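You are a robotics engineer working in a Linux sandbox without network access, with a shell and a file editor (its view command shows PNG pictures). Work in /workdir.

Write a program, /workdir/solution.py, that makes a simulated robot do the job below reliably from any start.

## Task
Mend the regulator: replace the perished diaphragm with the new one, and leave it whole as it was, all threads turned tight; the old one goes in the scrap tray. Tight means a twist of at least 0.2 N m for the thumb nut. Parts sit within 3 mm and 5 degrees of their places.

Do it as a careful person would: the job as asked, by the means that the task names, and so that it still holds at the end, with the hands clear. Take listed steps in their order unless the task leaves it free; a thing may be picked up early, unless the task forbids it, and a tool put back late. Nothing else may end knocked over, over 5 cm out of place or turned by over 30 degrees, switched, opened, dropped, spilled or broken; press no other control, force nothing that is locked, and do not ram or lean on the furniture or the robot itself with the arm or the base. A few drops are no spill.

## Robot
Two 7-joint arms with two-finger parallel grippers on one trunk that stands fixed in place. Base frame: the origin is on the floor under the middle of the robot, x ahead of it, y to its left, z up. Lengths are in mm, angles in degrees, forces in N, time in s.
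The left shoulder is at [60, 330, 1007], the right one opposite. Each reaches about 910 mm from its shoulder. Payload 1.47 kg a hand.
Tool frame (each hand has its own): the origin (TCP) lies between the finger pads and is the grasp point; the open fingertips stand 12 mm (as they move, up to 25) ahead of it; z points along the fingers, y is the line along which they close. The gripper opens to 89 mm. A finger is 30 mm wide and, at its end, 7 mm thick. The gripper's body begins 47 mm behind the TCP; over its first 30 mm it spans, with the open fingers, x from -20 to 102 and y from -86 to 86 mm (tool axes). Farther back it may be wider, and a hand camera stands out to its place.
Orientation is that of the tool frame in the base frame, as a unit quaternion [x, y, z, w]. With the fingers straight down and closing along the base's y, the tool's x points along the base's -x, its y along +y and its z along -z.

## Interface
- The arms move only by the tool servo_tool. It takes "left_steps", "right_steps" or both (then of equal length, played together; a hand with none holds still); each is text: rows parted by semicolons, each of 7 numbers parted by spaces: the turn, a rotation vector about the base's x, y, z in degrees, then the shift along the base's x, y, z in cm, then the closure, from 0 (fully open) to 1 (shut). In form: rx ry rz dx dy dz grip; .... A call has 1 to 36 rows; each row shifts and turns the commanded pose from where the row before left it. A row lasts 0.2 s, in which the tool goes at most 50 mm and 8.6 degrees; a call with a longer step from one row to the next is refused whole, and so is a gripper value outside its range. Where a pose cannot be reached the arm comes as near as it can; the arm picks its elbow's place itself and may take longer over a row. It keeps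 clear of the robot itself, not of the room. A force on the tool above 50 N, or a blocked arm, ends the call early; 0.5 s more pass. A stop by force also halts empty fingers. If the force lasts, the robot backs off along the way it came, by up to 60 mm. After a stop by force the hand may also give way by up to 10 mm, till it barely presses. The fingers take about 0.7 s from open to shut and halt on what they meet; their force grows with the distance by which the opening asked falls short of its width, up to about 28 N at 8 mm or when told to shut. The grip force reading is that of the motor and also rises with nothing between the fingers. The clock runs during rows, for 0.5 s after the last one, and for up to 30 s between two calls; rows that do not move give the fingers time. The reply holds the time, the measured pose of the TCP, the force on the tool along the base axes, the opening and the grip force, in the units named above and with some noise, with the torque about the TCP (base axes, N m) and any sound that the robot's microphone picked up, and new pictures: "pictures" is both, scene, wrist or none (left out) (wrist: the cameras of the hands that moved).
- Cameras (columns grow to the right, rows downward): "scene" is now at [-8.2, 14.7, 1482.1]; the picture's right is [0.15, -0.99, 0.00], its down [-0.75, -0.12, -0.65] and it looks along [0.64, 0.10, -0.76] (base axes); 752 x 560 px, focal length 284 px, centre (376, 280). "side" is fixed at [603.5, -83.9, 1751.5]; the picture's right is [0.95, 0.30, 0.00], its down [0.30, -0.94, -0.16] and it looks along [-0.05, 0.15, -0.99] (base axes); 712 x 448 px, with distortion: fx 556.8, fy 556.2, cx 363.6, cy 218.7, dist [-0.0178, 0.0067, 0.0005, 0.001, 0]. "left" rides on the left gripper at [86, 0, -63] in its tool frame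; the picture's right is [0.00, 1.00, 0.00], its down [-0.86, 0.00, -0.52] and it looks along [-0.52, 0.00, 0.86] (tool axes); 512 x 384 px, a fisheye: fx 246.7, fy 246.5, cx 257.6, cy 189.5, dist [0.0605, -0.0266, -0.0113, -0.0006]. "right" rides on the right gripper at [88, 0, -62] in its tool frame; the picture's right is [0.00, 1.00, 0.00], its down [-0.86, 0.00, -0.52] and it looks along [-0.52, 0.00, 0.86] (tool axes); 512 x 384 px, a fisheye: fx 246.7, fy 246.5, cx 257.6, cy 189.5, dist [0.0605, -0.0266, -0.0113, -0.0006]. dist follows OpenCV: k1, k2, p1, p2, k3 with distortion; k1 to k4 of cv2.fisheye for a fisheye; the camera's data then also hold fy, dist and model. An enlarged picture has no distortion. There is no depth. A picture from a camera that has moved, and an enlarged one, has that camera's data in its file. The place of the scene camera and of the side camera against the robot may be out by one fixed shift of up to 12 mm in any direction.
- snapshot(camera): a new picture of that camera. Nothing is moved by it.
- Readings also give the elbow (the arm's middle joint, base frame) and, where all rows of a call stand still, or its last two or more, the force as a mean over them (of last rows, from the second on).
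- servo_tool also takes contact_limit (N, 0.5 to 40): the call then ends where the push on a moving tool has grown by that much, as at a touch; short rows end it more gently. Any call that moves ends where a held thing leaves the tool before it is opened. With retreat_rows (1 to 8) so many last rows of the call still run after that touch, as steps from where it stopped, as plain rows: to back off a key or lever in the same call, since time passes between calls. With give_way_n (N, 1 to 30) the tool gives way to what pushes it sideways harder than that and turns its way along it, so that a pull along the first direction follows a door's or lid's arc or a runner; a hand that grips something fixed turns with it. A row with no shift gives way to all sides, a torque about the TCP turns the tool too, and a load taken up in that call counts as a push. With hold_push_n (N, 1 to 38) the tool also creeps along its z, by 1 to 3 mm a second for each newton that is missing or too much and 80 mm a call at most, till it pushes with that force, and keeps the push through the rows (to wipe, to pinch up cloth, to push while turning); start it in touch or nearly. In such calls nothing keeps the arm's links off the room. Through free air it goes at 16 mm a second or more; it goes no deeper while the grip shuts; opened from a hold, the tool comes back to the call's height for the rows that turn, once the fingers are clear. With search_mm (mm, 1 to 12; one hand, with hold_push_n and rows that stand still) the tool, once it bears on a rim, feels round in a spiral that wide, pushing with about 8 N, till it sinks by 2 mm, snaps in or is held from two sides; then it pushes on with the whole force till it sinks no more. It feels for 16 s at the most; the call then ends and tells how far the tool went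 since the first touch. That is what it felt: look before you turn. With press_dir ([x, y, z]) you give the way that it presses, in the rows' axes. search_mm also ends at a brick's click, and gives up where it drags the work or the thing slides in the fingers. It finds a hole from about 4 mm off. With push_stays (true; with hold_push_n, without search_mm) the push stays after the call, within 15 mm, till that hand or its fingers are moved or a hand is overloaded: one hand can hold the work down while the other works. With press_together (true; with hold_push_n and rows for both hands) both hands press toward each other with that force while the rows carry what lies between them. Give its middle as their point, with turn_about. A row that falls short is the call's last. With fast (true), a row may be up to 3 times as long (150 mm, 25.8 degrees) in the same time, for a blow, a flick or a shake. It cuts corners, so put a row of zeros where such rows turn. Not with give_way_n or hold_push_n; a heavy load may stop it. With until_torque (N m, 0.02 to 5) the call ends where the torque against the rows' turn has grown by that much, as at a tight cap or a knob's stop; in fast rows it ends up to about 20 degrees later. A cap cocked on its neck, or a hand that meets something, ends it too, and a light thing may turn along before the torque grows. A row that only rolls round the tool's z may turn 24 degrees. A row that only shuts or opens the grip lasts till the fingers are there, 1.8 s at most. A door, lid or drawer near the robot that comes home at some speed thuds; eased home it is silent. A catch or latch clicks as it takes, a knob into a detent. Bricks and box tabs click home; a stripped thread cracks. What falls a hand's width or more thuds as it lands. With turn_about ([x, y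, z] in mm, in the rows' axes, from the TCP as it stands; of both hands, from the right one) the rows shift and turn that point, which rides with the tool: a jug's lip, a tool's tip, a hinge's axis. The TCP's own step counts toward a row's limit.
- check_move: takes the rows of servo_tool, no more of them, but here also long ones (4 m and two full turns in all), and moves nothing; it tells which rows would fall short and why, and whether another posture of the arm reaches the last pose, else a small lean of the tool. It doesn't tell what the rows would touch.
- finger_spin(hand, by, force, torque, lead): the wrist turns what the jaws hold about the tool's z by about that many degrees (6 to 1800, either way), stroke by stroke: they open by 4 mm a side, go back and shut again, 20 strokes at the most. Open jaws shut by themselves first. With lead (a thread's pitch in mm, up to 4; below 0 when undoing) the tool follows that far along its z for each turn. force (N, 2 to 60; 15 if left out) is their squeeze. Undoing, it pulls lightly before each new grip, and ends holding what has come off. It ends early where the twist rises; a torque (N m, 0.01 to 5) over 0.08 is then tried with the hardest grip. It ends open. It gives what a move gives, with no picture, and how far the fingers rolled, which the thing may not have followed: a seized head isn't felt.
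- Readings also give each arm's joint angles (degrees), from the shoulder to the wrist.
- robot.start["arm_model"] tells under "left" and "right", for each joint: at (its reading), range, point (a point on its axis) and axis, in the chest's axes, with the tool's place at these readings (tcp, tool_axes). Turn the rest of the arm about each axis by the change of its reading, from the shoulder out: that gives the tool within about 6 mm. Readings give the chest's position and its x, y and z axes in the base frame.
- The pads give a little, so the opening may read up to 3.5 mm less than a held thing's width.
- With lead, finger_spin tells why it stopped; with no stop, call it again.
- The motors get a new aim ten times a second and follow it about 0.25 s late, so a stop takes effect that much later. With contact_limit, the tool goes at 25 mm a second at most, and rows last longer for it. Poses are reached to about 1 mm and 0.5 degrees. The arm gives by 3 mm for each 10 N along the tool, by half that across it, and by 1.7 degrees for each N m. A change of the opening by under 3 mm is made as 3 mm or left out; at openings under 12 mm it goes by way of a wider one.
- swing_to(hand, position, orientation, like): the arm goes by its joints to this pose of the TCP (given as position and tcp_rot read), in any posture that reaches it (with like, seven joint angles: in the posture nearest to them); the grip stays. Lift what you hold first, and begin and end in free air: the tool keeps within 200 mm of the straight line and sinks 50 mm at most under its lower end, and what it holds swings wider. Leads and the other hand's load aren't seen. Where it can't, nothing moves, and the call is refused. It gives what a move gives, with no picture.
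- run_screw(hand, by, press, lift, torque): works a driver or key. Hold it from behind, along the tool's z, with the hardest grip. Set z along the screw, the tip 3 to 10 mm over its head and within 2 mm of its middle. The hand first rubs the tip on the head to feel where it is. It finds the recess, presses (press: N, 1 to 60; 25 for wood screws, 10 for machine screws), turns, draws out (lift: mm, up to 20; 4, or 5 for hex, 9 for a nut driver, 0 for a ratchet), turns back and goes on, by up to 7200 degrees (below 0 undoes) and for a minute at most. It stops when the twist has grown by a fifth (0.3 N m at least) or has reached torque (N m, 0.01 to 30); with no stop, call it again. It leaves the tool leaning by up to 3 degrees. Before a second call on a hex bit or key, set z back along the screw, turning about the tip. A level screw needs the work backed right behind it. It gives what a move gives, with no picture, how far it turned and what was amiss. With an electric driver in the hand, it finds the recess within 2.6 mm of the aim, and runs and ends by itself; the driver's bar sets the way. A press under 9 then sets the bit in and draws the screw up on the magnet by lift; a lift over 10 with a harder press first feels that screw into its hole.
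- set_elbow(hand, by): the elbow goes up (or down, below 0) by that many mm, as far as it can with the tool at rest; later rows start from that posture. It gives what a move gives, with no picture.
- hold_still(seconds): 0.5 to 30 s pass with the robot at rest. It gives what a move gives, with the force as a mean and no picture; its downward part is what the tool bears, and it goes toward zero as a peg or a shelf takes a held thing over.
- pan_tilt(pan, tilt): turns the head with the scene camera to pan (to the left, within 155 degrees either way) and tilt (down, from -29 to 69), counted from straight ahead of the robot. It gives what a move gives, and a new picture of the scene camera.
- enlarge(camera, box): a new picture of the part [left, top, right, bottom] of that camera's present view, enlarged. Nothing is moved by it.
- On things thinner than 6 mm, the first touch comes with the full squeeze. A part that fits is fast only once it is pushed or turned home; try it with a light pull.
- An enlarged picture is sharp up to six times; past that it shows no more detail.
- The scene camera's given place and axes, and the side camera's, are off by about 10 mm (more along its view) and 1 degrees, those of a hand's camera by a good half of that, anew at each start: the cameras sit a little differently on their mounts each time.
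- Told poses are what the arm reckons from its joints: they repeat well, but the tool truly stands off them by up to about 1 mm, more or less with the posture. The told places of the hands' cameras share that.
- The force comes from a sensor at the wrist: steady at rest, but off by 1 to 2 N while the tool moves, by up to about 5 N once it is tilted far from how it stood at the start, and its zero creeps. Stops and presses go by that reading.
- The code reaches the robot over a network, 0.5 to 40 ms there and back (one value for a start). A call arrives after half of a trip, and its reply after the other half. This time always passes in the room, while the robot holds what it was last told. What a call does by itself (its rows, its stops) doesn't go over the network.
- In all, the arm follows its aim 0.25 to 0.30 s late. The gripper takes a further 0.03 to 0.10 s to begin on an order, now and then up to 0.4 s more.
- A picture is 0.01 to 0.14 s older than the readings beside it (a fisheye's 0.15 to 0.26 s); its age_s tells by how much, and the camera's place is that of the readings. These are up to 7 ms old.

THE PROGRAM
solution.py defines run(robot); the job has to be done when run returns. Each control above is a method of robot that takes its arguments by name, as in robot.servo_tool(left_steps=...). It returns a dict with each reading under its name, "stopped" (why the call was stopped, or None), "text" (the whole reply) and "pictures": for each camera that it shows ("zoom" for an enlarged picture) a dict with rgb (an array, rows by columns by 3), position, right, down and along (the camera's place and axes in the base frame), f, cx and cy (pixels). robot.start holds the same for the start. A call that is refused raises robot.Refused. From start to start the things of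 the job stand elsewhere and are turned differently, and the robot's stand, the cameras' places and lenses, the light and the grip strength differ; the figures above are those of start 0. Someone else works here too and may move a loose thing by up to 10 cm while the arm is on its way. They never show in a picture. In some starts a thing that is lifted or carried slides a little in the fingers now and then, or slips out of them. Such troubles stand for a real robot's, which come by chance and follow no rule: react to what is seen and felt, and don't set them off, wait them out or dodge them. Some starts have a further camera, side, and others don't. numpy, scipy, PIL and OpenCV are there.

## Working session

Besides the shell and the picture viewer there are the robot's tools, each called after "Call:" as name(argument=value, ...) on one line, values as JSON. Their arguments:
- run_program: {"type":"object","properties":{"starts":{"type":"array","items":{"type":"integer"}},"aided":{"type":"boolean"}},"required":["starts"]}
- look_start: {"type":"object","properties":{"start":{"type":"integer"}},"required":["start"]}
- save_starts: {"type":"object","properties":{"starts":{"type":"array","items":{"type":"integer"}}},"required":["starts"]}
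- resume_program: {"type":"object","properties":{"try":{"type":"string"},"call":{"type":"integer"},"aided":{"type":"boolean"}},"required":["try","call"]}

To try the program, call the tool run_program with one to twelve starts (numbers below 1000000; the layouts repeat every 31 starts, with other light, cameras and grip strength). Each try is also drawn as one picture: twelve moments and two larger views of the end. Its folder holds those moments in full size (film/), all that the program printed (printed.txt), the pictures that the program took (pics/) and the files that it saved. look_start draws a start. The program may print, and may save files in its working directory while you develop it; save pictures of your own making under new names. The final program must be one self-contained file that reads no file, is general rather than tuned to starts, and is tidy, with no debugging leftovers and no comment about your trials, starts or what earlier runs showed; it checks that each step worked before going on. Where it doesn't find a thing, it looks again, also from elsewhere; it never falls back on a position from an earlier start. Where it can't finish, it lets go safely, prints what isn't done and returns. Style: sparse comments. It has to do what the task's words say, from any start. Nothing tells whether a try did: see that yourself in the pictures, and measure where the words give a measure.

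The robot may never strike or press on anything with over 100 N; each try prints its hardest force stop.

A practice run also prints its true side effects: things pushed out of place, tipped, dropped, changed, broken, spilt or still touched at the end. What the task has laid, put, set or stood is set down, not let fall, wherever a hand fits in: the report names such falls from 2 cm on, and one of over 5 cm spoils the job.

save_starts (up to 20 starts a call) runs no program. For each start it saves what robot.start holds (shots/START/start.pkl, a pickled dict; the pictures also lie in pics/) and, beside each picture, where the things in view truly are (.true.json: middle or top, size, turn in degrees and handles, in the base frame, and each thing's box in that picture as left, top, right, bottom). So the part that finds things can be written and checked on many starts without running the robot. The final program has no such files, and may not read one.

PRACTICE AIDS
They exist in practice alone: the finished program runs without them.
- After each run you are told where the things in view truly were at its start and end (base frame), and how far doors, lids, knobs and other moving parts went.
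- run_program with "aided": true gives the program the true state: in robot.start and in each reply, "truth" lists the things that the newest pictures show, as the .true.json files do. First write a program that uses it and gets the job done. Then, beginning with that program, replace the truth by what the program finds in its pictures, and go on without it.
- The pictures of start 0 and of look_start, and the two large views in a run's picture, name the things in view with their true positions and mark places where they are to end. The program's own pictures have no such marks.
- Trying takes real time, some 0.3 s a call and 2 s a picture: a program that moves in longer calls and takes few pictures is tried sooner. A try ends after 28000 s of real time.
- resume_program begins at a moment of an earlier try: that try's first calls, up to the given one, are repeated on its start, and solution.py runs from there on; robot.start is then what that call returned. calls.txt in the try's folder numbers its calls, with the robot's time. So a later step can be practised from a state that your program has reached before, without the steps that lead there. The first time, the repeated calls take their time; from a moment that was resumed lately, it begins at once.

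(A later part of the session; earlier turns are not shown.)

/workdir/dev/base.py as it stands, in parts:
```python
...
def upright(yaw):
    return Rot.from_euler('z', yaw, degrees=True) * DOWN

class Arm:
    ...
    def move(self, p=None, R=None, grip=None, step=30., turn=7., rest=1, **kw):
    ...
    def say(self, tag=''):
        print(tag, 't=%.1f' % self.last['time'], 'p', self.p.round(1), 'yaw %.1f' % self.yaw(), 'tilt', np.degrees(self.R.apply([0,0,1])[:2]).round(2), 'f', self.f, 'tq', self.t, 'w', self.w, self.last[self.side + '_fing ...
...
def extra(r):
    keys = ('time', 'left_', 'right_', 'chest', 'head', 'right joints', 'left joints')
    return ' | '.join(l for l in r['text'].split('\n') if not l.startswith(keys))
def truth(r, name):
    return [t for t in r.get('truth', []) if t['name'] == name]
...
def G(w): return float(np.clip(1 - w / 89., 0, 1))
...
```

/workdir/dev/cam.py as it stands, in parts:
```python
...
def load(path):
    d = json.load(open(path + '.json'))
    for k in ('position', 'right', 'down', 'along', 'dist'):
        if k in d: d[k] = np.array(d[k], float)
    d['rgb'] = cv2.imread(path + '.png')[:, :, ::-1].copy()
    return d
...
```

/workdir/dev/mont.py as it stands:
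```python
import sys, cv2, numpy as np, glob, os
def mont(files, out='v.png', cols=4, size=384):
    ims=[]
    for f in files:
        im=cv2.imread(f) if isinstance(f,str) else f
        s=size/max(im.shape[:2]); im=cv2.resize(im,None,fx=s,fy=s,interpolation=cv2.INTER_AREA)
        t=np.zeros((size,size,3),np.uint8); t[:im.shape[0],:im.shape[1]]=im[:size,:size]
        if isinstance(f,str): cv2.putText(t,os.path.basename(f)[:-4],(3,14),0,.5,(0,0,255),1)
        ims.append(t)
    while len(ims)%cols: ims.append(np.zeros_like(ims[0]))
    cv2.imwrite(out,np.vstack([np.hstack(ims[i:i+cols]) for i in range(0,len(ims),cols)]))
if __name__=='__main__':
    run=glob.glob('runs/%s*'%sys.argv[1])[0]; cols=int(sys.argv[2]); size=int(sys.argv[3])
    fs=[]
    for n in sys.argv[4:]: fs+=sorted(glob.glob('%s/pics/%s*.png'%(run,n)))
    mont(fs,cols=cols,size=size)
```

View /workdir/v.png

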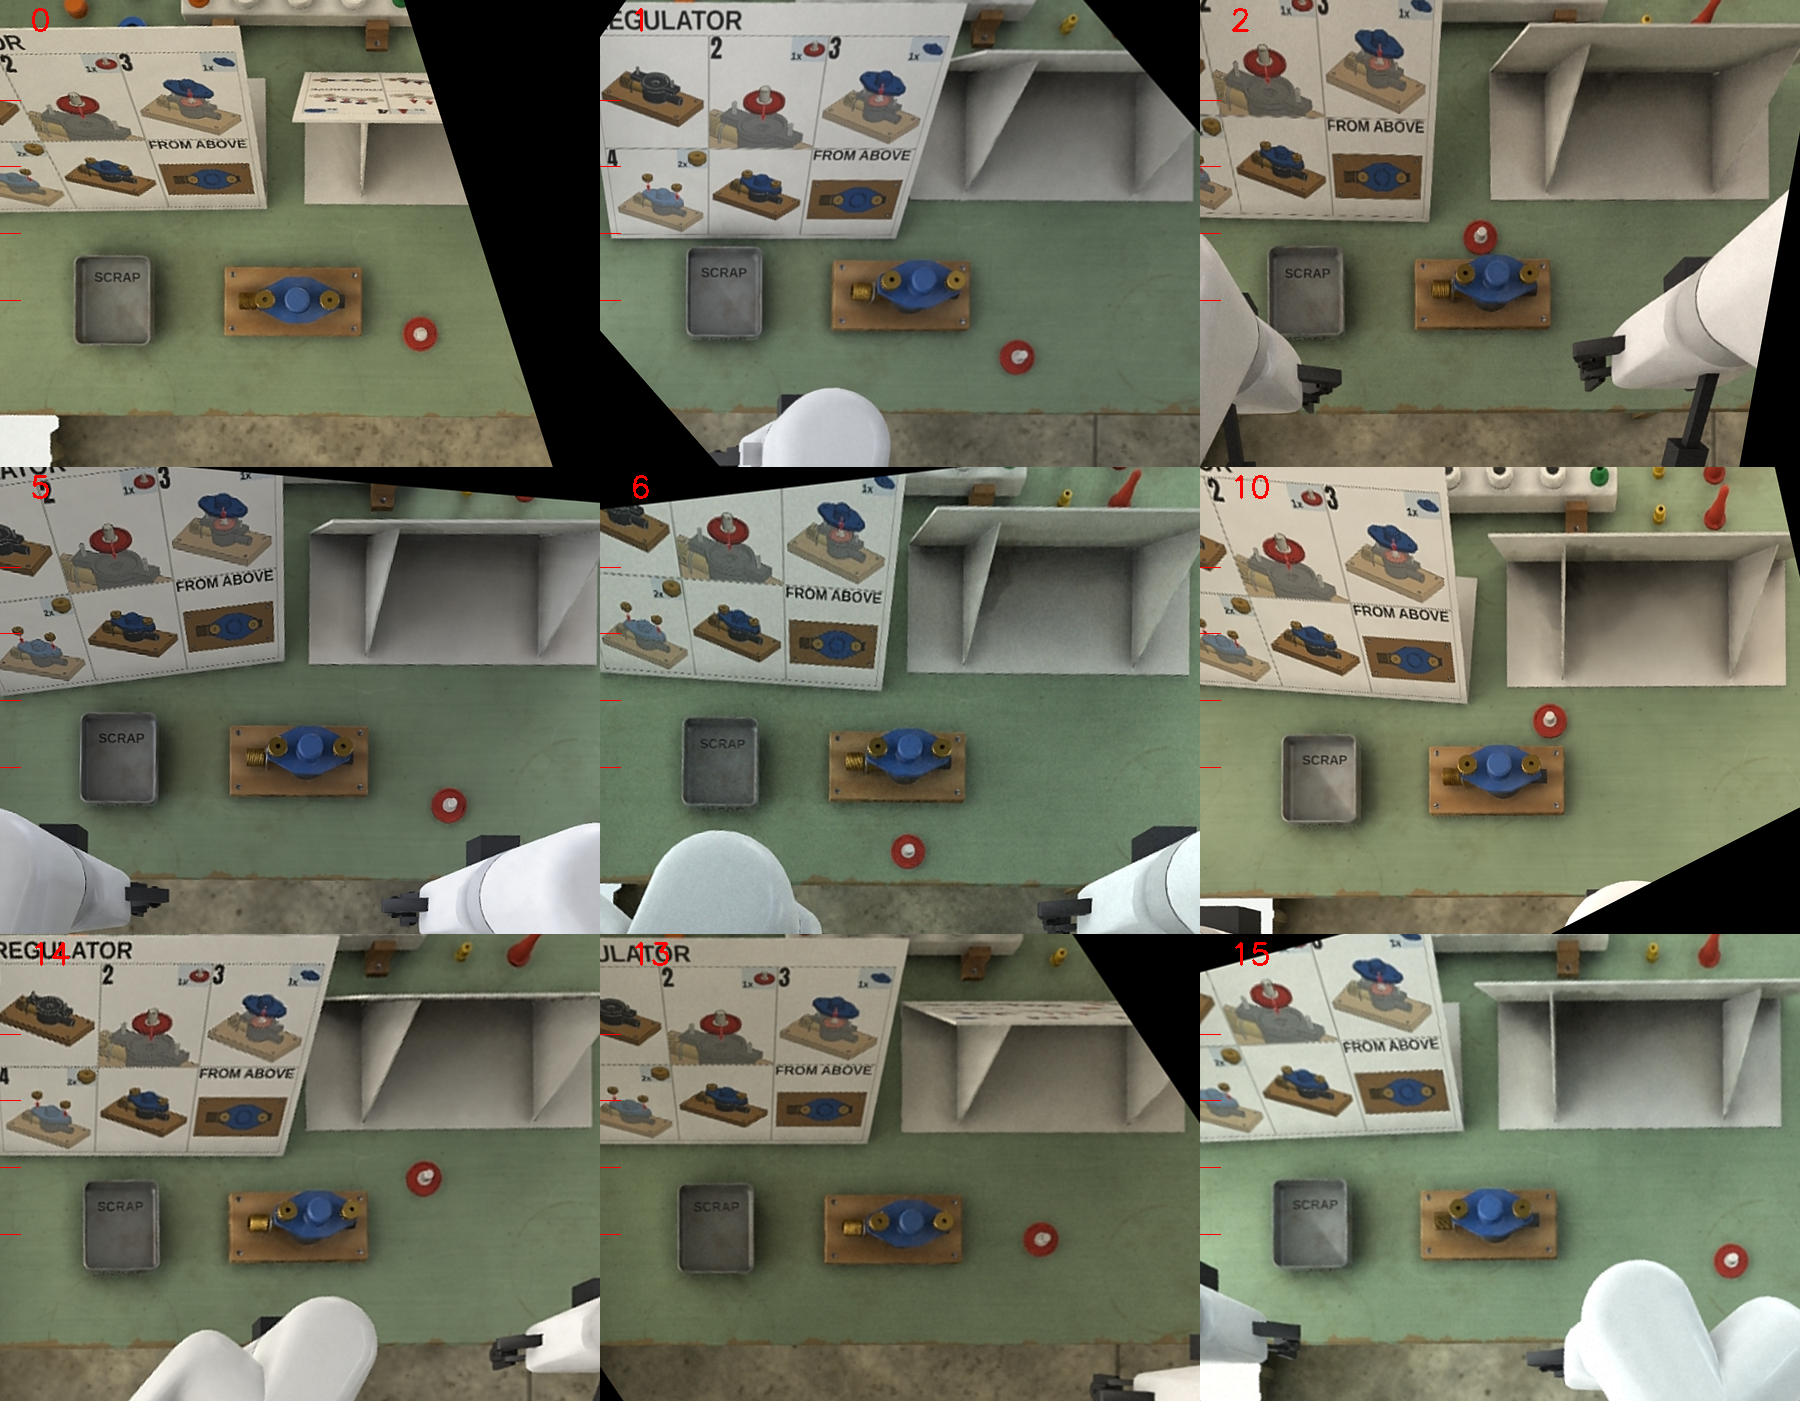

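```bash
cd /workdir && cat > dev/e10.py <<'E'
def run(robot):
    a = Arm(robot, 'right'); b = Arm(robot, 'left')
    C = np.array(truth(robot.start, 'regulator cover')[0]['centre'])
    a.move([380, -400, 1000], upright(-45)); b.move([380, 400, 1000], upright(45))
    r = robot.pan_tilt(pan=0, tilt=48); p = r['pictures']['scene']
    print('scene', p['position'], p['f'], p['rgb'].shape, extra(r))
    f = p['f']
    robot.enlarge(camera='scene', box=[int(376 - .75 * f), int(280 - .3 * f), int(376 + .75 * f), int(280 + .3 * f)])
    for arm, s in sorted(((a, -1), (b, 1)), key=lambda e: np.hypot(C[0] - 60, C[1] - 330 * e[1])):
        S = np.array([60, 330 * s])
        arm.grip = G(60)
        for yaw, dx, dy, z in ((90, 0, 30, 930), (30, 20, 0, 900), (80, -60, 20, 890), (130, -30, 50, 900), (90, 0, 20, 875)):
            P = C[:2] + [dx, dy * s]
            d = np.linalg.norm(P - S); P = S + (P - S) * min(1, 695 / d)
            arm.move([*P, z], upright(yaw * s), rest=2, step=45, turn=8.5)
            print(arm.side, yaw, arm.p, arm.q[6], arm.last['stopped'], extra(arm.last))
            robot.enlarge(camera=arm.side, box=[116, 0, 396, 280])
        arm.move([380, 400 * s, 1000], upright(45 * s), step=45)
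    if abs(C[1] - 80) < 1:
        b.move([400, 230, 1100], upright(0)); b.move(None, Rot.from_euler('x', -60, degrees=True) * upright(0)); b.say()
        for yaw, w in ((-90, 89), (-90, 30), (0, 30), (-180, 30)):
            a.move([400, -100, 980], upright(yaw), grip=G(w), rest=4); a.say()
            robot.snapshot(camera='left')
E
cat dev/base.py dev/e10.py > solution.py
```

```text
(no output)
```

Call:
run_program(starts=[0,1,2,3,4,5,6,8,9,10,13,15], aided=true)

```text
start 0: the program ran to its end; ended at 37 s after 26 calls; force stops 0; side effects: none; picture: runs/013_start0/film.png
truly, at the start (base frame, mm): new diaphragm middle [608.0, -197.0, 751.0], turned -146.0 degrees; regulator cover middle [655.0, -20.0, 814.0], turned -90.0 degrees; thumb nut middle [655.0, 24.0, 816.0], turned -90.0 degrees; thumb nut middle [655.0, -64.0, 816.0], turned -90.0 degrees; scrap top [655.0, 250.0, 744.0], turned -90.0 degrees
truly, at the end (base frame, mm): new diaphragm middle [608.0, -197.0, 751.0], turned -146.0 degrees; regulator cover middle [655.0, -20.0, 814.0], turned -90.0 degrees; thumb nut middle [655.0, 24.0, 816.0], turned -90.0 degrees; thumb nut middle [655.0, -64.0, 816.0], turned -90.0 degrees; scrap top [655.0, 250.0, 744.0], turned -90.0 degrees; scrap tray middle [655.0, 250.0, 754.0], turned -90.0 degrees
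scene [-5.0000e+00  1.0000e-01  1.4848e+03] 283.9 (560, 752, 3) 
right 90 [655.3 -49.5 929.9] -77.7 None 
right 30 [675.2 -19.5 899.7] -131.3 None 
right 80 [595.2 -39.1 889.3] -85.8 None 
right 130 [625.9 -69.6 899.4] -42.6 None 
right 90 [655.5 -39.2 874.6] -77.6 None 
left 90 [654.4   9.4 929.3] -70.3 None 
left 30 [663.4 -14.8 899.2] -125.5 None 
left 80 [ 5.944e+02 -4.000e-01  8.889e+02] -79.5 None 
left 130 [624.3  29.9 898.7] -35.5 None 
left 90 [6.546e+02 1.000e-01 8.740e+02] -70.5 None

start 1: the program ran to its end; ended at 56 s after 36 calls; force stops 0; side effects: none; picture: runs/013_start1/film.png
truly, at the start (base frame, mm): new diaphragm middle [617.0, -86.0, 751.0], turned -117.0 degrees; regulator cover middle [705.0, 80.0, 814.0], turned -90.0 degrees; thumb nut middle [705.0, 124.0, 816.0], turned -90.0 degrees; thumb nut middle [705.0, 36.0, 816.0], turned -90.0 degrees; scrap top [705.0, 350.0, 744.0], turned -90.0 degrees; scrap tray middle [705.0, 350.0, 754.0], turned -90.0 degrees
truly, at the end (base frame, mm): new diaphragm middle [617.0, -86.0, 751.0], turned -117.0 degrees; regulator cover middle [705.0, 80.0, 814.0], turned -90.0 degrees; thumb nut middle [705.0, 124.0, 816.0], turned -90.0 degrees; thumb nut middle [705.0, 36.0, 816.0], turned -90.0 degrees; scrap top [705.0, 350.0, 744.0], turned -90.0 degrees
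scene [-5.0000e+00 -1.0000e-01  1.4848e+03] 281.5 (560, 752, 3) 
left 90 [705.4 110.4 929.8] -80.0 None 
left 30 [710.7  85.4 899.4] -134.3 None 
left 80 [645.2 100.1 889.2] -89.6 None 
left 130 [675.2 130.2 899.8] -45.8 None 
left 90 [705.  100.4 874.6] -80.4 None 
right 90 [658.4  22.7 930.7] -64.4 None 
right 30 [651.5  34.9 899.9] -120.9 None 
right 80 [638.2  55.5 889.7] -71.9 None 
right 130 [659.8  21.9 899.8] -26.9 None 
right 90 [654.5  29.9 875.4] -65.3 None 
 t=41.4 p [ 400.9  228.  1098.1] yaw -0.2 tilt [ -0.41 -46.8 ] f [ 0.2  0.2 -0.7] tq [-0.09  0.08  0.08] w 60.1 0.1 q [  68.  -62.  -58.  135.    2.   65. -160.] the left forearm leant on something, up to 52 N | hardest press of base, trunk or arm so far: 50 N | stops so far: 1 | stopped in row 10 (left hand): the arm was blocked; the commanded pose is now the measured one
 t=42.0 p [ 379.6 -400.2  999.3] yaw -44.9 tilt [-0.12  0.3 ] f [-0.1  0.1 -0.2] tq [-0.03 -0.01  0.  ] w 88.9 0.0 q [  31.  -37.  -35.  138.  -20.   75. -128.] the left forearm leant on something, up to 36 N | hardest press of base, trunk or arm so far: 50 N | stops so far: 2 | stopped in row 1 (left hand): the arm was blocked; the commanded pose is now the measured one
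 t=45.5 p [400.7 -99.2 979.2] yaw -89.7 tilt [-0.24 -0.08] f [-0.4  0.1  0.1] tq [-0.02 -0.07  0.01] w 29.6 0.1 q [ 38. -11.  -4. 127.  -1.  65. -55.] the left forearm leant on something, up to 9 N | hardest press of base, trunk or arm so far: 50 N | stops so far: 2
 t=49.5 p [400.3 -99.7 979.3] yaw -0.1 tilt [ 0.11 -0.  ] f [0.  0.4 0.3] tq [-0.06  0.    0.  ] w 29.6 0.0 q [  45.  -12.  -10.  127.   -2.   64. -144.] the left forearm leant on something, up to 7 N | hardest press of base, trunk or arm so far: 50 N | stops so far: 2
 t=56.0 p [400.8 -99.4 979.1] yaw -179.8 tilt [-0.11 -0.  ] f [-0.2  0.2  0. ] tq [-0.04 -0.03  0.  ] w 29.6 0.0 q [ 32. -11.   2. 127.   1.  64.  33.] the left forearm leant on something, up to 15 N | hardest press of base, trunk or arm so far: 50 N | stops so far: 2

start 2: the program ran to its end; ended at 36 s after 26 calls; force stops 0; side effects: none; picture: runs/013_start2/film.png
truly, at the start (base frame, mm): new diaphragm middle [744.0, -109.0, 751.0], turned -40.0 degrees; regulator cover middle [655.0, -120.0, 814.0], turned -90.0 degrees; thumb nut middle [655.0, -76.0, 816.0], turned -90.0 degrees; thumb nut middle [655.0, -164.0, 816.0], turned -90.0 degrees; scrap top [655.0, 150.0, 744.0], turned -90.0 degrees; scrap tray middle [655.0, 150.0, 754.0], turned -90.0 degrees
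truly, at the end (base frame, mm): new diaphragm middle [744.0, -109.0, 751.0], turned -40.0 degrees; regulator cover middle [655.0, -120.0, 814.0], turned -90.0 degrees; thumb nut middle [655.0, -76.0, 816.0], turned -90.0 degrees; thumb nut middle [655.0, -164.0, 816.0], turned -90.0 degrees; scrap top [655.0, 150.0, 744.0], turned -90.0 degrees; scrap tray middle [655.0, 150.0, 754.0], turned -90.0 degrees
scene [-4.8000e+00 -4.0000e-01  1.4848e+03] 324.3 (560, 752, 3) the left forearm leant on something, up to 10 N | stops so far: 1
right 90 [ 655.5 -149.3  930.2] -52.5 None the left forearm leant on something, up to 17 N | stops so far: 1
right 30 [ 675.1 -118.9  898.8] -108.4 None the left forearm leant on something, up to 14 N | stops so far: 1
right 80 [ 595.2 -138.7  889.4] -55.1 None the left forearm leant on something, up to 18 N | stops so far: 1
right 130 [ 625.6 -168.8  899.8] -14.3 None the left forearm leant on something, up to 13 N | stops so far: 1
right 90 [ 655.3 -138.3  874.2] -49.8 None the left forearm leant on something, up to 15 N | stops so far: 1
left 90 [627.7 -70.2 931.1] -56.7 None the left forearm leant on something, up to 10 N | stops so far: 1
left 30 [620.3 -80.3 900.1] -113.1 None stops so far: 1
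left 80 [594.3 -99.8 890.1] -63.8 None stops so far: 1
left 130 [624.6 -70.  899.8] -19.3 None stops so far: 1
left 90 [622.7 -76.8 875.5] -57.8 None stops so far: 1

start 3: the program ran to its end; ended at 38 s after 26 calls; force stops 0; side effects: none; picture: runs/013_start3/film.png
truly, at the start (base frame, mm): new diaphragm middle [626.0, -127.0, 751.0], turned 99.0 degrees; regulator cover middle [655.0, 30.0, 814.0], turned -90.0 degrees; thumb nut middle [655.0, 74.0, 816.0], turned -90.0 degrees; thumb nut middle [655.0, -14.0, 816.0], turned -90.0 degrees; scrap top [655.0, 300.0, 744.0], turned -90.0 degrees
truly, at the end (base frame, mm): new diaphragm middle [626.0, -127.0, 751.0], turned 99.0 degrees; regulator cover middle [655.0, 30.0, 814.0], turned -90.0 degrees; thumb nut middle [655.0, 74.0, 816.0], turned -90.0 degrees; thumb nut middle [655.0, -14.0, 816.0], turned -90.0 degrees; scrap top [655.0, 300.0, 744.0], turned -90.0 degrees; scrap tray middle [655.0, 300.0, 754.0], turned -90.0 degrees
scene [-5.1000e+00 -1.0000e-01  1.4846e+03] 375.9 (560, 752, 3) 
left 90 [655.   60.4 929.9] -75.6 None 
left 30 [674.8  30.  900.3] -129.9 None 
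left 80 [595.1  50.  889.4] -83.4 None 
left 130 [625.1  79.6 899.9] -40.5 None 
left 90 [655.1  50.  875.2] -76.2 None 
right 90 [654.9   1.  929.5] -63.9 None 
right 30 [659.8  21.3 899.1] -120.4 None 
right 80 [594.6  10.3 888.4] -71.3 None 
right 130 [625.1 -19.8 899.2] -28.8 None 
right 90 [654.7  10.1 873.9] -63.9 None

start 4: the program ran to its end; ended at 37 s after 26 calls; force stops 0; side effects: none; picture: runs/013_start4/film.png
truly, at the start (base frame, mm): new diaphragm middle [608.0, -302.0, 751.0], turned -122.0 degrees; regulator cover middle [655.0, -20.0, 814.0], turned -90.0 degrees; thumb nut middle [655.0, 24.0, 816.0], turned -90.0 degrees; thumb nut middle [655.0, -64.0, 816.0], turned -90.0 degrees; scrap top [655.0, 250.0, 744.0], turned -90.0 degrees; scrap tray middle [655.0, 250.0, 754.0], turned -90.0 degrees
truly, at the end (base frame, mm): new diaphragm middle [608.0, -302.0, 751.0], turned -122.0 degrees; regulator cover middle [655.0, -20.0, 814.0], turned -90.0 degrees; thumb nut middle [655.0, 24.0, 816.0], turned -90.0 degrees; thumb nut middle [655.0, -64.0, 816.0], turned -90.0 degrees; scrap top [655.0, 250.0, 744.0], turned -90.0 degrees; scrap tray middle [655.0, 250.0, 754.0], turned -90.0 degrees
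scene [  -5.1   -0.  1484.7] 339.7 (560, 752, 3) 
right 90 [654.9 -49.5 928.9] -74.0 None 
right 30 [675.9 -19.9 899.2] -127.7 None 
right 80 [595.5 -39.8 888.4] -80.8 None 
right 130 [625.8 -69.7 898.4] -38.5 None 
right 90 [655.7 -39.9 874. ] -73.7 None 
left 90 [655.1   9.6 929.4] -63.8 None 
left 30 [663.9 -14.3 899.4] -119.1 None 
left 80 [ 5.947e+02 -5.000e-01  8.889e+02] -70.7 None 
left 130 [625.3  29.5 899.4] -28.1 None 
left 90 [654.8  -0.9 873.6] -63.9 None

start 5: the program ran to its end; ended at 36 s after 26 calls; force stops 0; side effects: none; picture: runs/013_start5/film.png
truly, at the start (base frame, mm): new diaphragm middle [593.0, -282.0, 751.0], turned -88.0 degrees; regulator cover middle [655.0, -70.0, 814.0], turned -90.0 degrees; thumb nut middle [655.0, -26.0, 816.0], turned -90.0 degrees; thumb nut middle [655.0, -114.0, 816.0], turned -90.0 degrees; scrap top [655.0, 200.0, 744.0], turned -90.0 degrees; scrap tray middle [655.0, 200.0, 754.0], turned -90.0 degrees
truly, at the end (base frame, mm): new diaphragm middle [593.0, -282.0, 751.0], turned -88.0 degrees; regulator cover middle [655.0, -70.0, 814.0], turned -90.0 degrees; thumb nut middle [655.0, -26.0, 816.0], turned -90.0 degrees; thumb nut middle [655.0, -114.0, 816.0], turned -90.0 degrees; scrap top [655.0, 200.0, 744.0], turned -90.0 degrees; scrap tray middle [655.0, 200.0, 754.0], turned -90.0 degrees
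scene [-5.2000e+00 -1.0000e-01  1.4845e+03] 302.5 (560, 752, 3) 
right 90 [ 655.3 -100.   929.8] -86.4 None 
right 30 [675.2 -69.5 899.9] -139.7 None 
right 80 [595.4 -90.  889.5] -95.2 None 
right 130 [ 624.8 -119.4  899.8] -52.0 None 
right 90 [654.8 -88.9 874.8] -86.5 None 
left 90 [650.2 -36.4 930.9] -59.5 None 
left 30 [642.9 -48.7 900.4] -115.5 None 
left 80 [595.3 -49.5 890.2] -67.1 None 
left 130 [625.8 -19.6 901. ] -23.3 None 
left 90 [646.  -43.9 874.8] -59.4 None

start 6: the program ran to its end; ended at 36 s after 26 calls; force stops 0; side effects: none; picture: runs/013_start6/film.png
truly, at the start (base frame, mm): new diaphragm middle [532.0, 21.0, 751.0], turned -68.0 degrees; regulator cover middle [655.0, 30.0, 814.0], turned -90.0 degrees; thumb nut middle [655.0, 74.0, 816.0], turned -90.0 degrees; thumb nut middle [655.0, -14.0, 816.0], turned -90.0 degrees; scrap top [655.0, 300.0, 744.0], turned -90.0 degrees
truly, at the end (base frame, mm): new diaphragm middle [532.0, 21.0, 751.0], turned -68.0 degrees; regulator cover middle [655.0, 30.0, 814.0], turned -90.0 degrees; thumb nut middle [655.0, 74.0, 816.0], turned -90.0 degrees; thumb nut middle [655.0, -14.0, 816.0], turned -90.0 degrees; scrap top [655.0, 300.0, 744.0], turned -90.0 degrees; scrap tray middle [655.0, 300.0, 754.0], turned -90.0 degrees
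scene [  -5.1   -0.  1484.6] 335.0 (560, 752, 3) 
left 90 [654.5  59.6 929.2] -76.3 None 
left 30 [675.1  29.5 898.8] -130.6 None 
left 80 [594.6  49.5 888.5] -84.1 None 
left 130 [624.4  79.3 899. ] -41.7 None 
left 90 [655.   49.2 874.4] -76.5 None 
right 90 [6.556e+02 6.000e-01 9.297e+02] -68.3 None 
right 30 [660.3  21.5 898.9] -122.9 None 
right 80 [595.3  10.7 888.6] -76.4 None 
right 130 [625.6 -19.8 899.2] -33.4 None 
right 90 [655.7  10.3 874.2] -68.1 None

start 8: the program ran to its end; ended at 37 s after 26 calls; force stops 0; side effects: none; picture: runs/013_start8/film.png
truly, at the start (base frame, mm): new diaphragm middle [658.0, -162.0, 751.0], turned 103.0 degrees; regulator cover middle [655.0, -20.0, 814.0], turned -90.0 degrees; thumb nut middle [655.0, 24.0, 816.0], turned -90.0 degrees; thumb nut middle [655.0, -64.0, 816.0], turned -90.0 degrees; scrap top [655.0, 250.0, 744.0], turned -90.0 degrees; scrap tray middle [655.0, 250.0, 754.0], turned -90.0 degrees
truly, at the end (base frame, mm): new diaphragm middle [658.0, -162.0, 751.0], turned 103.0 degrees; regulator cover middle [655.0, -20.0, 814.0], turned -90.0 degrees; thumb nut middle [655.0, 24.0, 816.0], turned -90.0 degrees; thumb nut middle [655.0, -64.0, 816.0], turned -90.0 degrees; scrap top [655.0, 250.0, 744.0], turned -90.0 degrees; scrap tray middle [655.0, 250.0, 754.0], turned -90.0 degrees
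scene [-5.0000e+00 -1.0000e-01  1.4848e+03] 379.1 (560, 752, 3) 
right 90 [654.8 -50.  929.9] -80.5 None 
right 30 [674.6 -19.7 899.4] -134.0 None 
right 80 [595.3 -39.8 889. ] -90.2 None 
right 130 [624.9 -69.8 899.6] -46.9 None 
right 90 [655.4 -39.6 874.4] -80.8 None 
left 90 [654.7   9.3 929.7] -63.8 None 
left 30 [664.  -14.7 899.4] -118.9 None 
left 80 [ 5.946e+02 -5.000e-01  8.896e+02] -70.6 None 
left 130 [624.9  29.2 899.7] -28.1 None 
left 90 [ 6.552e+02 -7.000e-01  8.749e+02] -63.8 None

start 9: the program ran to its end; ended at 35 s after 26 calls; force stops 0; side effects: none; picture: runs/013_start9/film.png
truly, at the start (base frame, mm): new diaphragm middle [641.0, -302.0, 751.0], turned 60.0 degrees; regulator cover middle [655.0, -120.0, 814.0], turned -90.0 degrees; thumb nut middle [655.0, -76.0, 816.0], turned -90.0 degrees; thumb nut middle [655.0, -164.0, 816.0], turned -90.0 degrees; scrap top [655.0, 150.0, 744.0], turned -90.0 degrees
truly, at the end (base frame, mm): new diaphragm middle [641.0, -302.0, 751.0], turned 60.0 degrees; regulator cover middle [655.0, -120.0, 814.0], turned -90.0 degrees; thumb nut middle [655.0, -76.0, 816.0], turned -90.0 degrees; thumb nut middle [655.0, -164.0, 816.0], turned -90.0 degrees; scrap top [655.0, 150.0, 744.0], turned -90.0 degrees; scrap tray middle [655.0, 150.0, 754.0], turned -90.0 degrees
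scene [-4.6000e+00 -6.0000e-01  1.4849e+03] 309.1 (560, 752, 3) the left forearm leant on something, up to 13 N | stops so far: 1
right 90 [ 655.  -149.5  929.3] -87.1 None the left forearm leant on something, up to 21 N | stops so far: 1
right 30 [ 675.5 -119.8  899.4] -140.8 None the left forearm leant on something, up to 19 N | stops so far: 1
right 80 [ 595.4 -139.6  888.4] -94.0 None the left forearm leant on something, up to 18 N | stops so far: 1
right 130 [ 625.7 -168.9  899.3] -51.6 None the left forearm leant on something, up to 15 N | stops so far: 1
right 90 [ 655.1 -139.1  873.8] -87.0 None the left forearm leant on something, up to 16 N | stops so far: 1
left 90 [627.6 -70.3 929.7] -57.9 None the left forearm leant on something, up to 12 N | stops so far: 1
left 30 [620.8 -79.7 899.8] -114.2 None stops so far: 1
left 80 [594.7 -99.6 889.3] -65.0 None stops so far: 1
left 130 [624.7 -70.  900.3] -20.2 None stops so far: 1
left 90 [623.  -76.4 875.1] -58.6 None stops so far: 1

start 10: the program ran to its end; ended at 38 s after 26 calls; force stops 0; side effects: none; picture: runs/013_start10/film.png
truly, at the start (base frame, mm): new diaphragm middle [748.0, -90.0, 751.0], turned 157.0 degrees; regulator cover middle [655.0, -20.0, 814.0], turned -90.0 degrees; thumb nut middle [655.0, 24.0, 816.0], turned -90.0 degrees; thumb nut middle [655.0, -64.0, 816.0], turned -90.0 degrees; scrap top [655.0, 250.0, 744.0], turned -90.0 degrees
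truly, at the end (base frame, mm): new diaphragm middle [748.0, -90.0, 751.0], turned 157.0 degrees; regulator cover middle [655.0, -20.0, 814.0], turned -90.0 degrees; thumb nut middle [655.0, 24.0, 816.0], turned -90.0 degrees; thumb nut middle [655.0, -64.0, 816.0], turned -90.0 degrees; scrap top [655.0, 250.0, 744.0], turned -90.0 degrees; scrap tray middle [655.0, 250.0, 754.0], turned -90.0 degrees
scene [-5.0000e+00 -2.0000e-01  1.4848e+03] 346.8 (560, 752, 3) 
right 90 [654.8 -50.  929.4] -73.4 None 
right 30 [675.  -20.  898.9] -127.1 None 
right 80 [594.8 -39.7 888.6] -80.3 None 
right 130 [624.9 -69.1 899.2] -37.5 None 
right 90 [654.6 -39.2 874. ] -73.3 None 
left 90 [654.7  10.5 929.1] -70.8 None 
left 30 [663.9 -13.7 899.6] -125.0 None 
left 80 [ 5.944e+02 -5.000e-01  8.889e+02] -79.1 None 
left 130 [625.2  29.8 899.3] -36.1 None 
left 90 [6.546e+02 1.000e-01 8.741e+02] -70.5 None

start 13: the program ran to its end; ended at 35 s after 26 calls; force stops 0; side effects: none; picture: runs/013_start13/film.png
truly, at the start (base frame, mm): new diaphragm middle [641.0, -281.0, 751.0], turned -6.0 degrees; regulator cover middle [655.0, -70.0, 814.0], turned -90.0 degrees; thumb nut middle [655.0, -26.0, 816.0], turned -90.0 degrees; thumb nut middle [655.0, -114.0, 816.0], turned -90.0 degrees; scrap top [655.0, 200.0, 744.0], turned -90.0 degrees
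truly, at the end (base frame, mm): new diaphragm middle [641.0, -281.0, 751.0], turned -6.0 degrees; regulator cover middle [655.0, -70.0, 814.0], turned -90.0 degrees; thumb nut middle [655.0, -26.0, 816.0], turned -90.0 degrees; thumb nut middle [655.0, -114.0, 816.0], turned -90.0 degrees; scrap top [655.0, 200.0, 744.0], turned -90.0 degrees; scrap tray middle [655.0, 200.0, 754.0], turned -90.0 degrees
scene [-5.0000e+00 -4.0000e-01  1.4846e+03] 376.0 (560, 752, 3) the left forearm leant on something, up to 7 N | stops so far: 1
right 90 [655.3 -99.6 929.9] -49.4 None the left forearm leant on something, up to 9 N | stops so far: 1
right 30 [674.8 -68.9 899.5] -106.8 None stops so far: 1
right 80 [595.4 -89.3 889.2] -52.7 None the left forearm leant on something, up to 5 N | stops so far: 1
right 130 [ 625.3 -119.2  899.3] -10.9 None stops so far: 1
right 90 [655.  -89.4 874.7] -47.5 None stops so far: 1
left 90 [650.7 -37.8 930.4] -63.7 None stops so far: 1
left 30 [643.3 -49.6 900.6] -121.9 None stops so far: 1
left 80 [595.7 -50.6 890.2] -74.5 None stops so far: 1
left 130 [625.5 -21.1 900.5] -29.8 None stops so far: 1
left 90 [646.3 -44.9 875.7] -65.4 None stops so far: 1

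start 15: the program ran to its end; ended at 37 s after 26 calls; force stops 0; side effects: none; picture: runs/013_start15/film.png
truly, at the start (base frame, mm): new diaphragm middle [601.0, -419.0, 751.0], turned -113.0 degrees; regulator cover middle [655.0, -70.0, 814.0], turned -90.0 degrees; thumb nut middle [655.0, -26.0, 816.0], turned -90.0 degrees; thumb nut middle [655.0, -114.0, 816.0], turned -90.0 degrees; scrap top [655.0, 200.0, 744.0], turned -90.0 degrees; scrap tray middle [655.0, 200.0, 754.0], turned -90.0 degrees
truly, at the end (base frame, mm): new diaphragm middle [601.0, -419.0, 751.0], turned -113.0 degrees; regulator cover middle [655.0, -70.0, 814.0], turned -90.0 degrees; thumb nut middle [655.0, -26.0, 816.0], turned -90.0 degrees; thumb nut middle [655.0, -114.0, 816.0], turned -90.0 degrees; scrap top [655.0, 200.0, 744.0], turned -90.0 degrees; scrap tray middle [655.0, 200.0, 754.0], turned -90.0 degrees
scene [-5.0000e+00  1.0000e-01  1.4848e+03] 317.6 (560, 752, 3) 
right 90 [ 655.7 -100.   929.5] -85.5 None 
right 30 [675.5 -69.3 899.1] -139.8 None 
right 80 [595.6 -89.2 889.1] -94.5 None 
right 130 [ 625.8 -118.8  898.8] -52.0 None 
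right 90 [655.6 -89.5 874.4] -86.9 None 
left 90 [650.3 -36.9 930.6] -59.8 None 
left 30 [642.7 -49.2 900.3] -115.8 None 
left 80 [595.2 -50.4 890.7] -66.9 None 
left 130 [625.6 -20.2 900.5] -23.4 None 
left 90 [645.9 -44.3 875.1] -59.5 None
```

```bash
cd /workdir && ls runs/013_start2 runs/013_start2/pics runs/013_start2/film && head -c 1500 runs/013_start2/calls.txt
```

```text
runs/013_start2:
calls.txt
film
film.png
pics
printed.txt
solution.py

runs/013_start2/film:
00_0s.png
01_5s.png
02_5s.png
03_11s.png
04_17s.png
05_17s.png
06_23s.png
07_23s.png
08_30s.png
09_36s.png
10_36s.png
11_36s.png

runs/013_start2/pics:
000_left.json
000_left.png
000_right.json
000_right.png
000_scene.json
000_scene.png
000_side.json
000_side.png
003_scene.json
003_scene.png
004_zoom.json
004_zoom.png
006_zoom.json
006_zoom.png
009_zoom.json
009_zoom.png
011_zoom.json
011_zoom.png
013_zoom.json
013_zoom.png
016_zoom.json
016_zoom.png
020_zoom.json
020_zoom.png
022_zoom.json
022_zoom.png
024_zoom.json
024_zoom.png
027_zoom.json
027_zoom.png
029_zoom.json
029_zoom.png
1 2.4 s servo_tool
2 4.0 s servo_tool
3 5.2 s pan_tilt
4 5.2 s enlarge
5 8.0 s servo_tool
6 8.0 s enlarge
7 10.6 s servo_tool
8 10.6 s enlarge
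9 12.8 s servo_tool
10 12.8 s enlarge
11 15.0 s servo_tool
12 15.0 s enlarge
13 17.0 s servo_tool
14 17.0 s enlarge
15 20.4 s servo_tool
16 23.2 s servo_tool
17 23.2 s enlarge
18 25.8 s servo_tool
19 25.9 s enlarge
20 28.0 s servo_tool
21 28.1 s enlarge
22 30.2 s servo_tool
23 30.3 s enlarge
24 32.2 s servo_tool
25 32.3 s enlarge
26 36.0 s servo_tool
```

View /workdir/runs/013_start2/film.png

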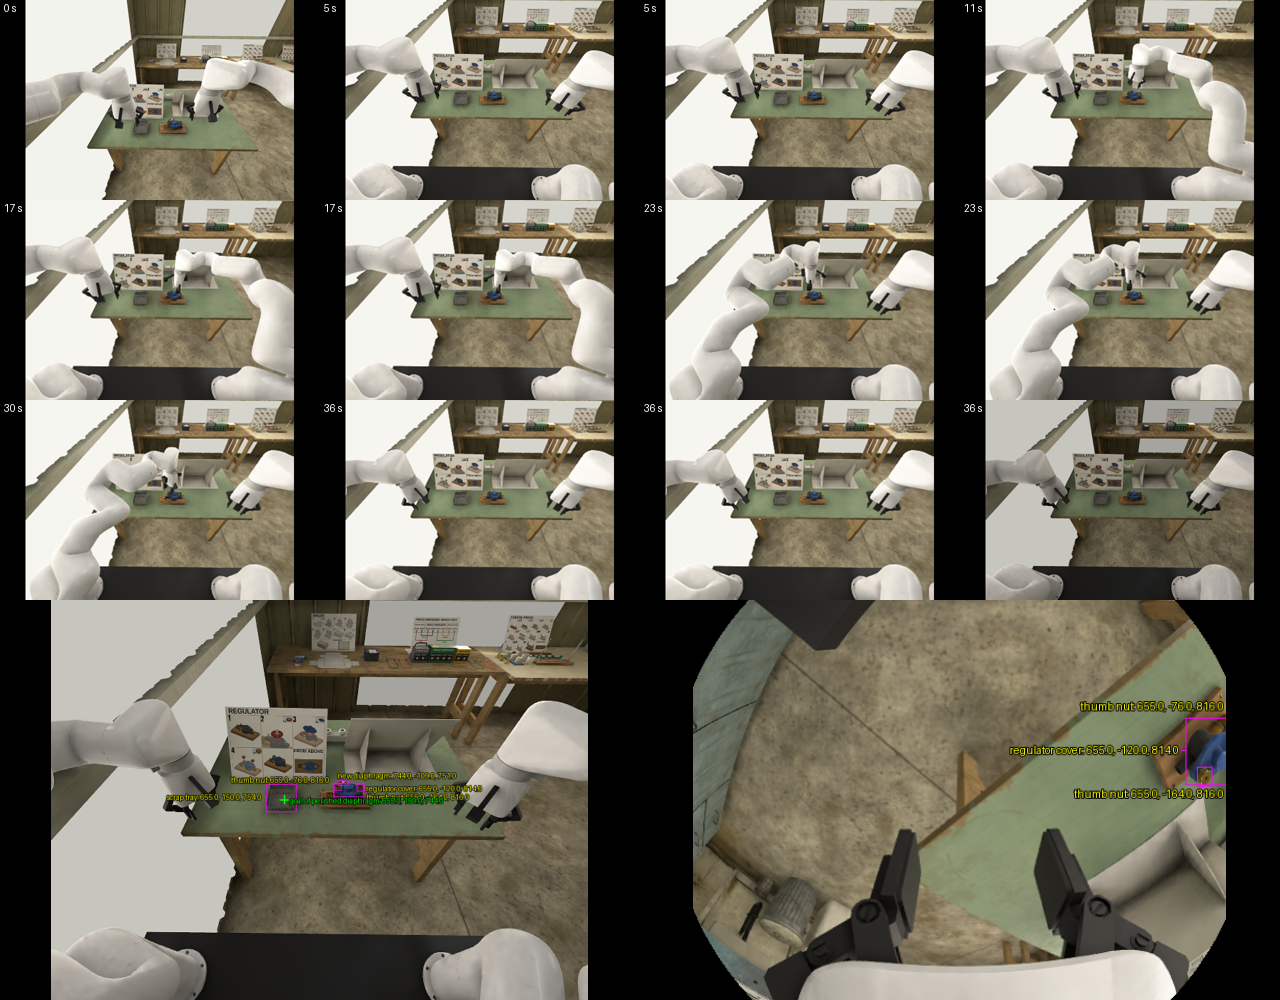

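```bash
cd /workdir && python3 - <<'E'
import cv2,numpy as np,pickle,json
ims=[cv2.imread(f'runs/013_start{s}/pics/003_scene.png') for s in (2,1)]
cv2.imwrite('v.png',np.hstack(ims))
for s in range(16):
    st=pickle.load(open(f'shots/{s}/start.pkl','rb')); print(s,st['left_elbow'],st['right_elbow'],st['left_joint angles'])
E
python3 dev/mont.py 013_start1 2 700 03[0-9]_left 04*_left; cp v.png v2.png; python3 - <<'E'
import cv2,numpy as np
ims=[cv2.imread(f'/workdir/runs/013_start{s}/pics/003_scene.png') for s in (2,1)]
cv2.imwrite('/workdir/v.png',np.hstack(ims))
E
```

```text
0 [28.0, 429.9, 1284.9] [29.8, -461.1, 1271.9] [61.0, -29.7, -22.9, 118.6, -11.1, 89.0, -139.1]
1 [41.0, 417.1, 1290.9] [43.0, -382.0, 1299.9] [54.1, -23.7, -41.6, 125.7, -16.2, 73.1, -160.2]
2 [55.2, 350.0, 1304.0] [136.0, -489.0, 1247.1] [40.1, -13.1, -13.6, 117.1, -3.2, 75.7, -152.4]
3 [28.9, 429.1, 1286.1] [43.9, -357.1, 1303.1] [61.1, -29.4, -23.3, 120.7, -11.2, 86.8, -138.8]
4 [65.9, 339.8, 1304.0] [32.1, -414.9, 1291.2] [40.3, -10.2, -12.6, 118.1, -2.3, 72.0, -151.4]
5 [45.9, 359.2, 1302.9] [82.0, -449.8, 1279.0] [39.6, -15.5, -14.3, 118.4, -3.9, 76.7, -153.3]
6 [14.0, 454.0, 1274.1] [45.9, -386.9, 1299.1] [60.6, -35.4, -23.1, 120.9, -13.2, 92.1, -139.1]
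7 [31.0, 423.8, 1288.0] [79.2, -449.0, 1279.0] [61.0, -28.3, -23.0, 119.7, -10.7, 86.8, -138.9]
8 [38.0, 366.1, 1301.9] [75.0, -458.1, 1274.9] [38.9, -17.5, -15.1, 124.1, -4.7, 72.8, -154.2]
9 [51.0, 356.0, 1303.0] [40.9, -459.9, 1274.0] [49.4, -14.9, -10.6, 110.2, -2.7, 84.6, -140.7]
10 [32.2, 425.9, 1287.0] [37.1, -398.7, 1295.9] [61.4, -28.7, -23.5, 120.9, -11.0, 85.8, -138.6]
11 [40.9, 362.0, 1302.0] [70.0, -477.0, 1266.1] [39.2, -16.6, -14.4, 117.7, -4.1, 78.5, -154.0]
12 [64.0, 342.1, 1303.8] [41.9, -398.0, 1295.9] [40.3, -10.9, -12.9, 117.7, -2.5, 73.0, -151.6]
13 [35.9, 412.9, 1292.1] [122.9, -502.8, 1241.1] [60.4, -25.9, -22.1, 116.8, -9.5, 87.6, -139.2]
14 [40.9, 406.1, 1293.9] [75.9, -464.1, 1272.1] [61.1, -24.1, -22.3, 117.1, -9.0, 85.5, -138.7]
15 [50.9, 353.9, 1303.9] [64.9, -478.0, 1264.9] [39.9, -14.1, -13.9, 116.3, -3.4, 77.5, -152.9]Traceback (most recent call last):
  File "/workdir/dev/mont.py", line 16, in <module>
    mont(fs,cols=cols,size=size)
    ~~~~^^^^^^^^^^^^^^^^^^^^^^^^
  File "/workdir/dev/mont.py", line 11, in mont
    cv2.imwrite(out,np.vstack([np.hstack(ims[i:i+cols]) for i in range(0,len(ims),cols)]))
                    ~~~~~~~~~^^^^^^^^^^^^^^^^^^^^^^^^^^^^^^^^^^^^^^^^^^^^^^^^^^^^^^^^^^^^
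    return _nx.concatenate(arrs, 0, dtype=dtype, casting=casting)
           ~~~~~~~~~~~~~~~^^^^^^^^^^^^^^^^^^^^^^^^^^^^^^^^^^^^^^^
ValueError: need at least one array to concatenate
```

View /workdir/v.png

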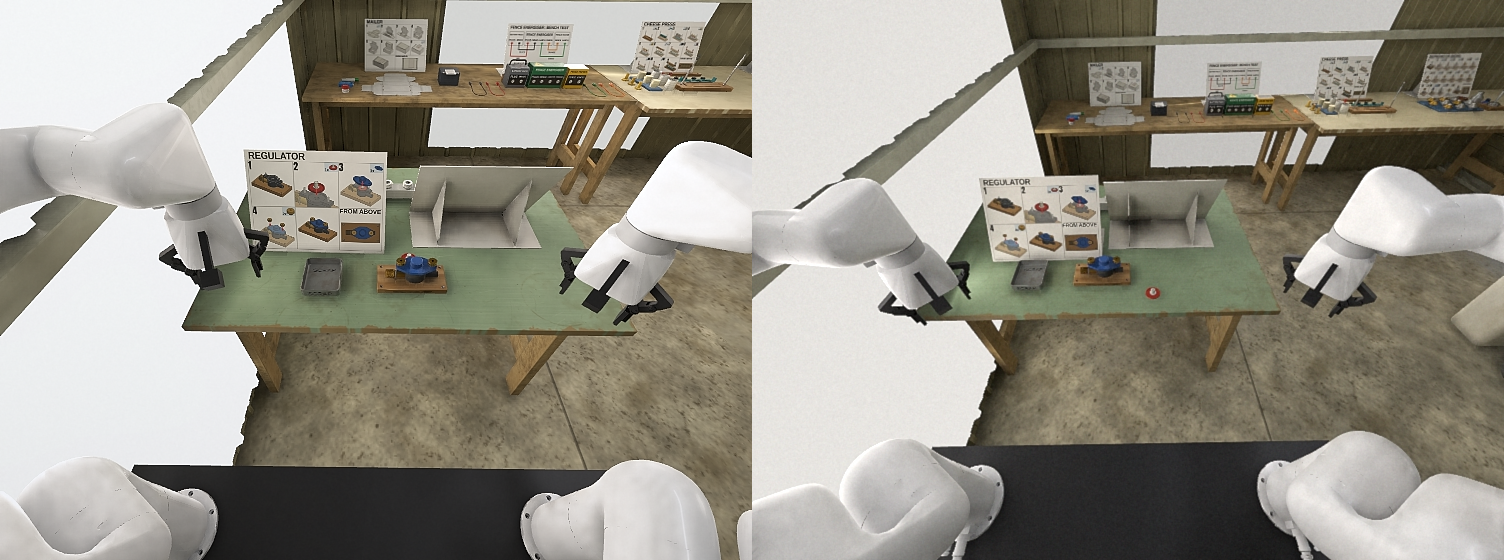

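View /workdir/v2.png

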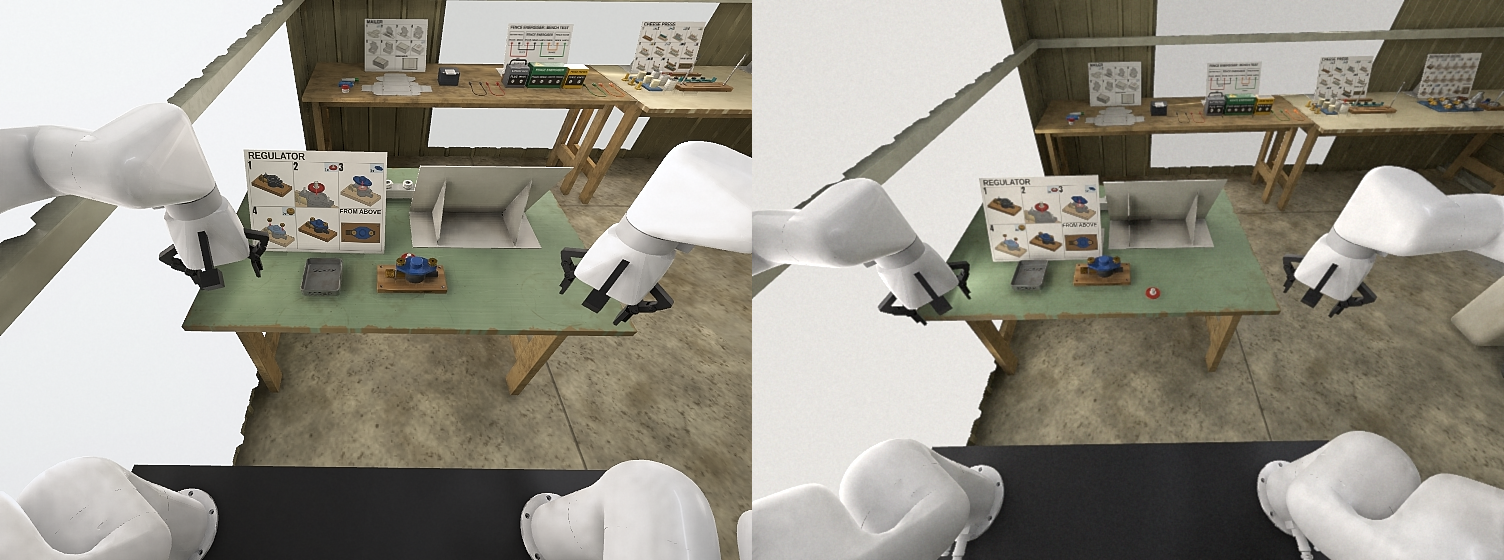

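```bash
cd /workdir && ls runs/013_start1/pics | tail -10 | tr '\n' ' '; python3 - <<'E'
import sys; sys.path.insert(0,'dev')
import cam,numpy as np
def ray(c,u,v): return c['along']+c['right']*(u-c['cx'])/c['f']+c['down']*(v-c['cy'])/c['f']
for s,ry,pts in ((2,-120,[(0,335),(0,250),(230,72),(215,55),(237,440),(255,380)]),(1,80,[(0,292),(0,235),(200,115),(190,100),(222,440),(243,375)])):
    c=cam.load(f'runs/013_start{s}/pics/003_scene')
    for p in pts:
        d=ray(c,*p); print(s,p,'dy/dz',round(-d[1]/d[2],3), 'floor y rel', (c['position']+d*(-c['position'][2]/d[2]))[1].round()-ry)
E
```

```text
029_zoom.json 029_zoom.png 036_left.json 036_left.png 038_left.json 038_left.png 041_left.json 041_left.png 044_left.json 044_left.png 2 (0, 335) dy/dz 1.355 floor y rel 2132.0
2 (0, 250) dy/dz 1.705 floor y rel 2651.0
2 (230, 72) dy/dz 1.44 floor y rel 2258.0
2 (215, 55) dy/dz 1.787 floor y rel 2774.0
2 (237, 440) dy/dz 0.4 floor y rel 714.0
2 (255, 380) dy/dz 0.394 floor y rel 705.0
1 (0, 292) dy/dz 1.731 floor y rel 2491.0
1 (0, 235) dy/dz 2.101 floor y rel 3039.0
1 (200, 115) dy/dz 1.784 floor y rel 2568.0
1 (190, 100) dy/dz 2.099 floor y rel 3036.0
1 (222, 440) dy/dz 0.487 floor y rel 643.0
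1 (243, 375) dy/dz 0.488 floor y rel 644.0
```

```bash
cd /workdir && python3 dev/mont.py 013_start1 2 640 036_left 038_left 041_left 044_left && python3 - <<'E'
import cv2,numpy as np
ims=[cv2.imread(f'/workdir/runs/013_start{s}/pics/004_zoom.png') for s in (0,1,2,3,4,5,6,8,9,10,13,15)]
print([i.shape for i in ims])
ims=[cv2.resize(i,(752,300)) for i in ims]
cv2.imwrite('/workdir/v2.png',np.vstack([np.hstack(ims[i:i+2]) for i in range(0,12,2)]))
E
```

```text
Traceback (most recent call last):
  File "/workdir/dev/mont.py", line 16, in <module>
    mont(fs,cols=cols,size=size)
    ~~~~^^^^^^^^^^^^^^^^^^^^^^^^
  File "/workdir/dev/mont.py", line 11, in mont
    cv2.imwrite(out,np.vstack([np.hstack(ims[i:i+cols]) for i in range(0,len(ims),cols)]))
                    ~~~~~~~~~^^^^^^^^^^^^^^^^^^^^^^^^^^^^^^^^^^^^^^^^^^^^^^^^^^^^^^^^^^^^
ValueError: need at least one array to concatenate
```

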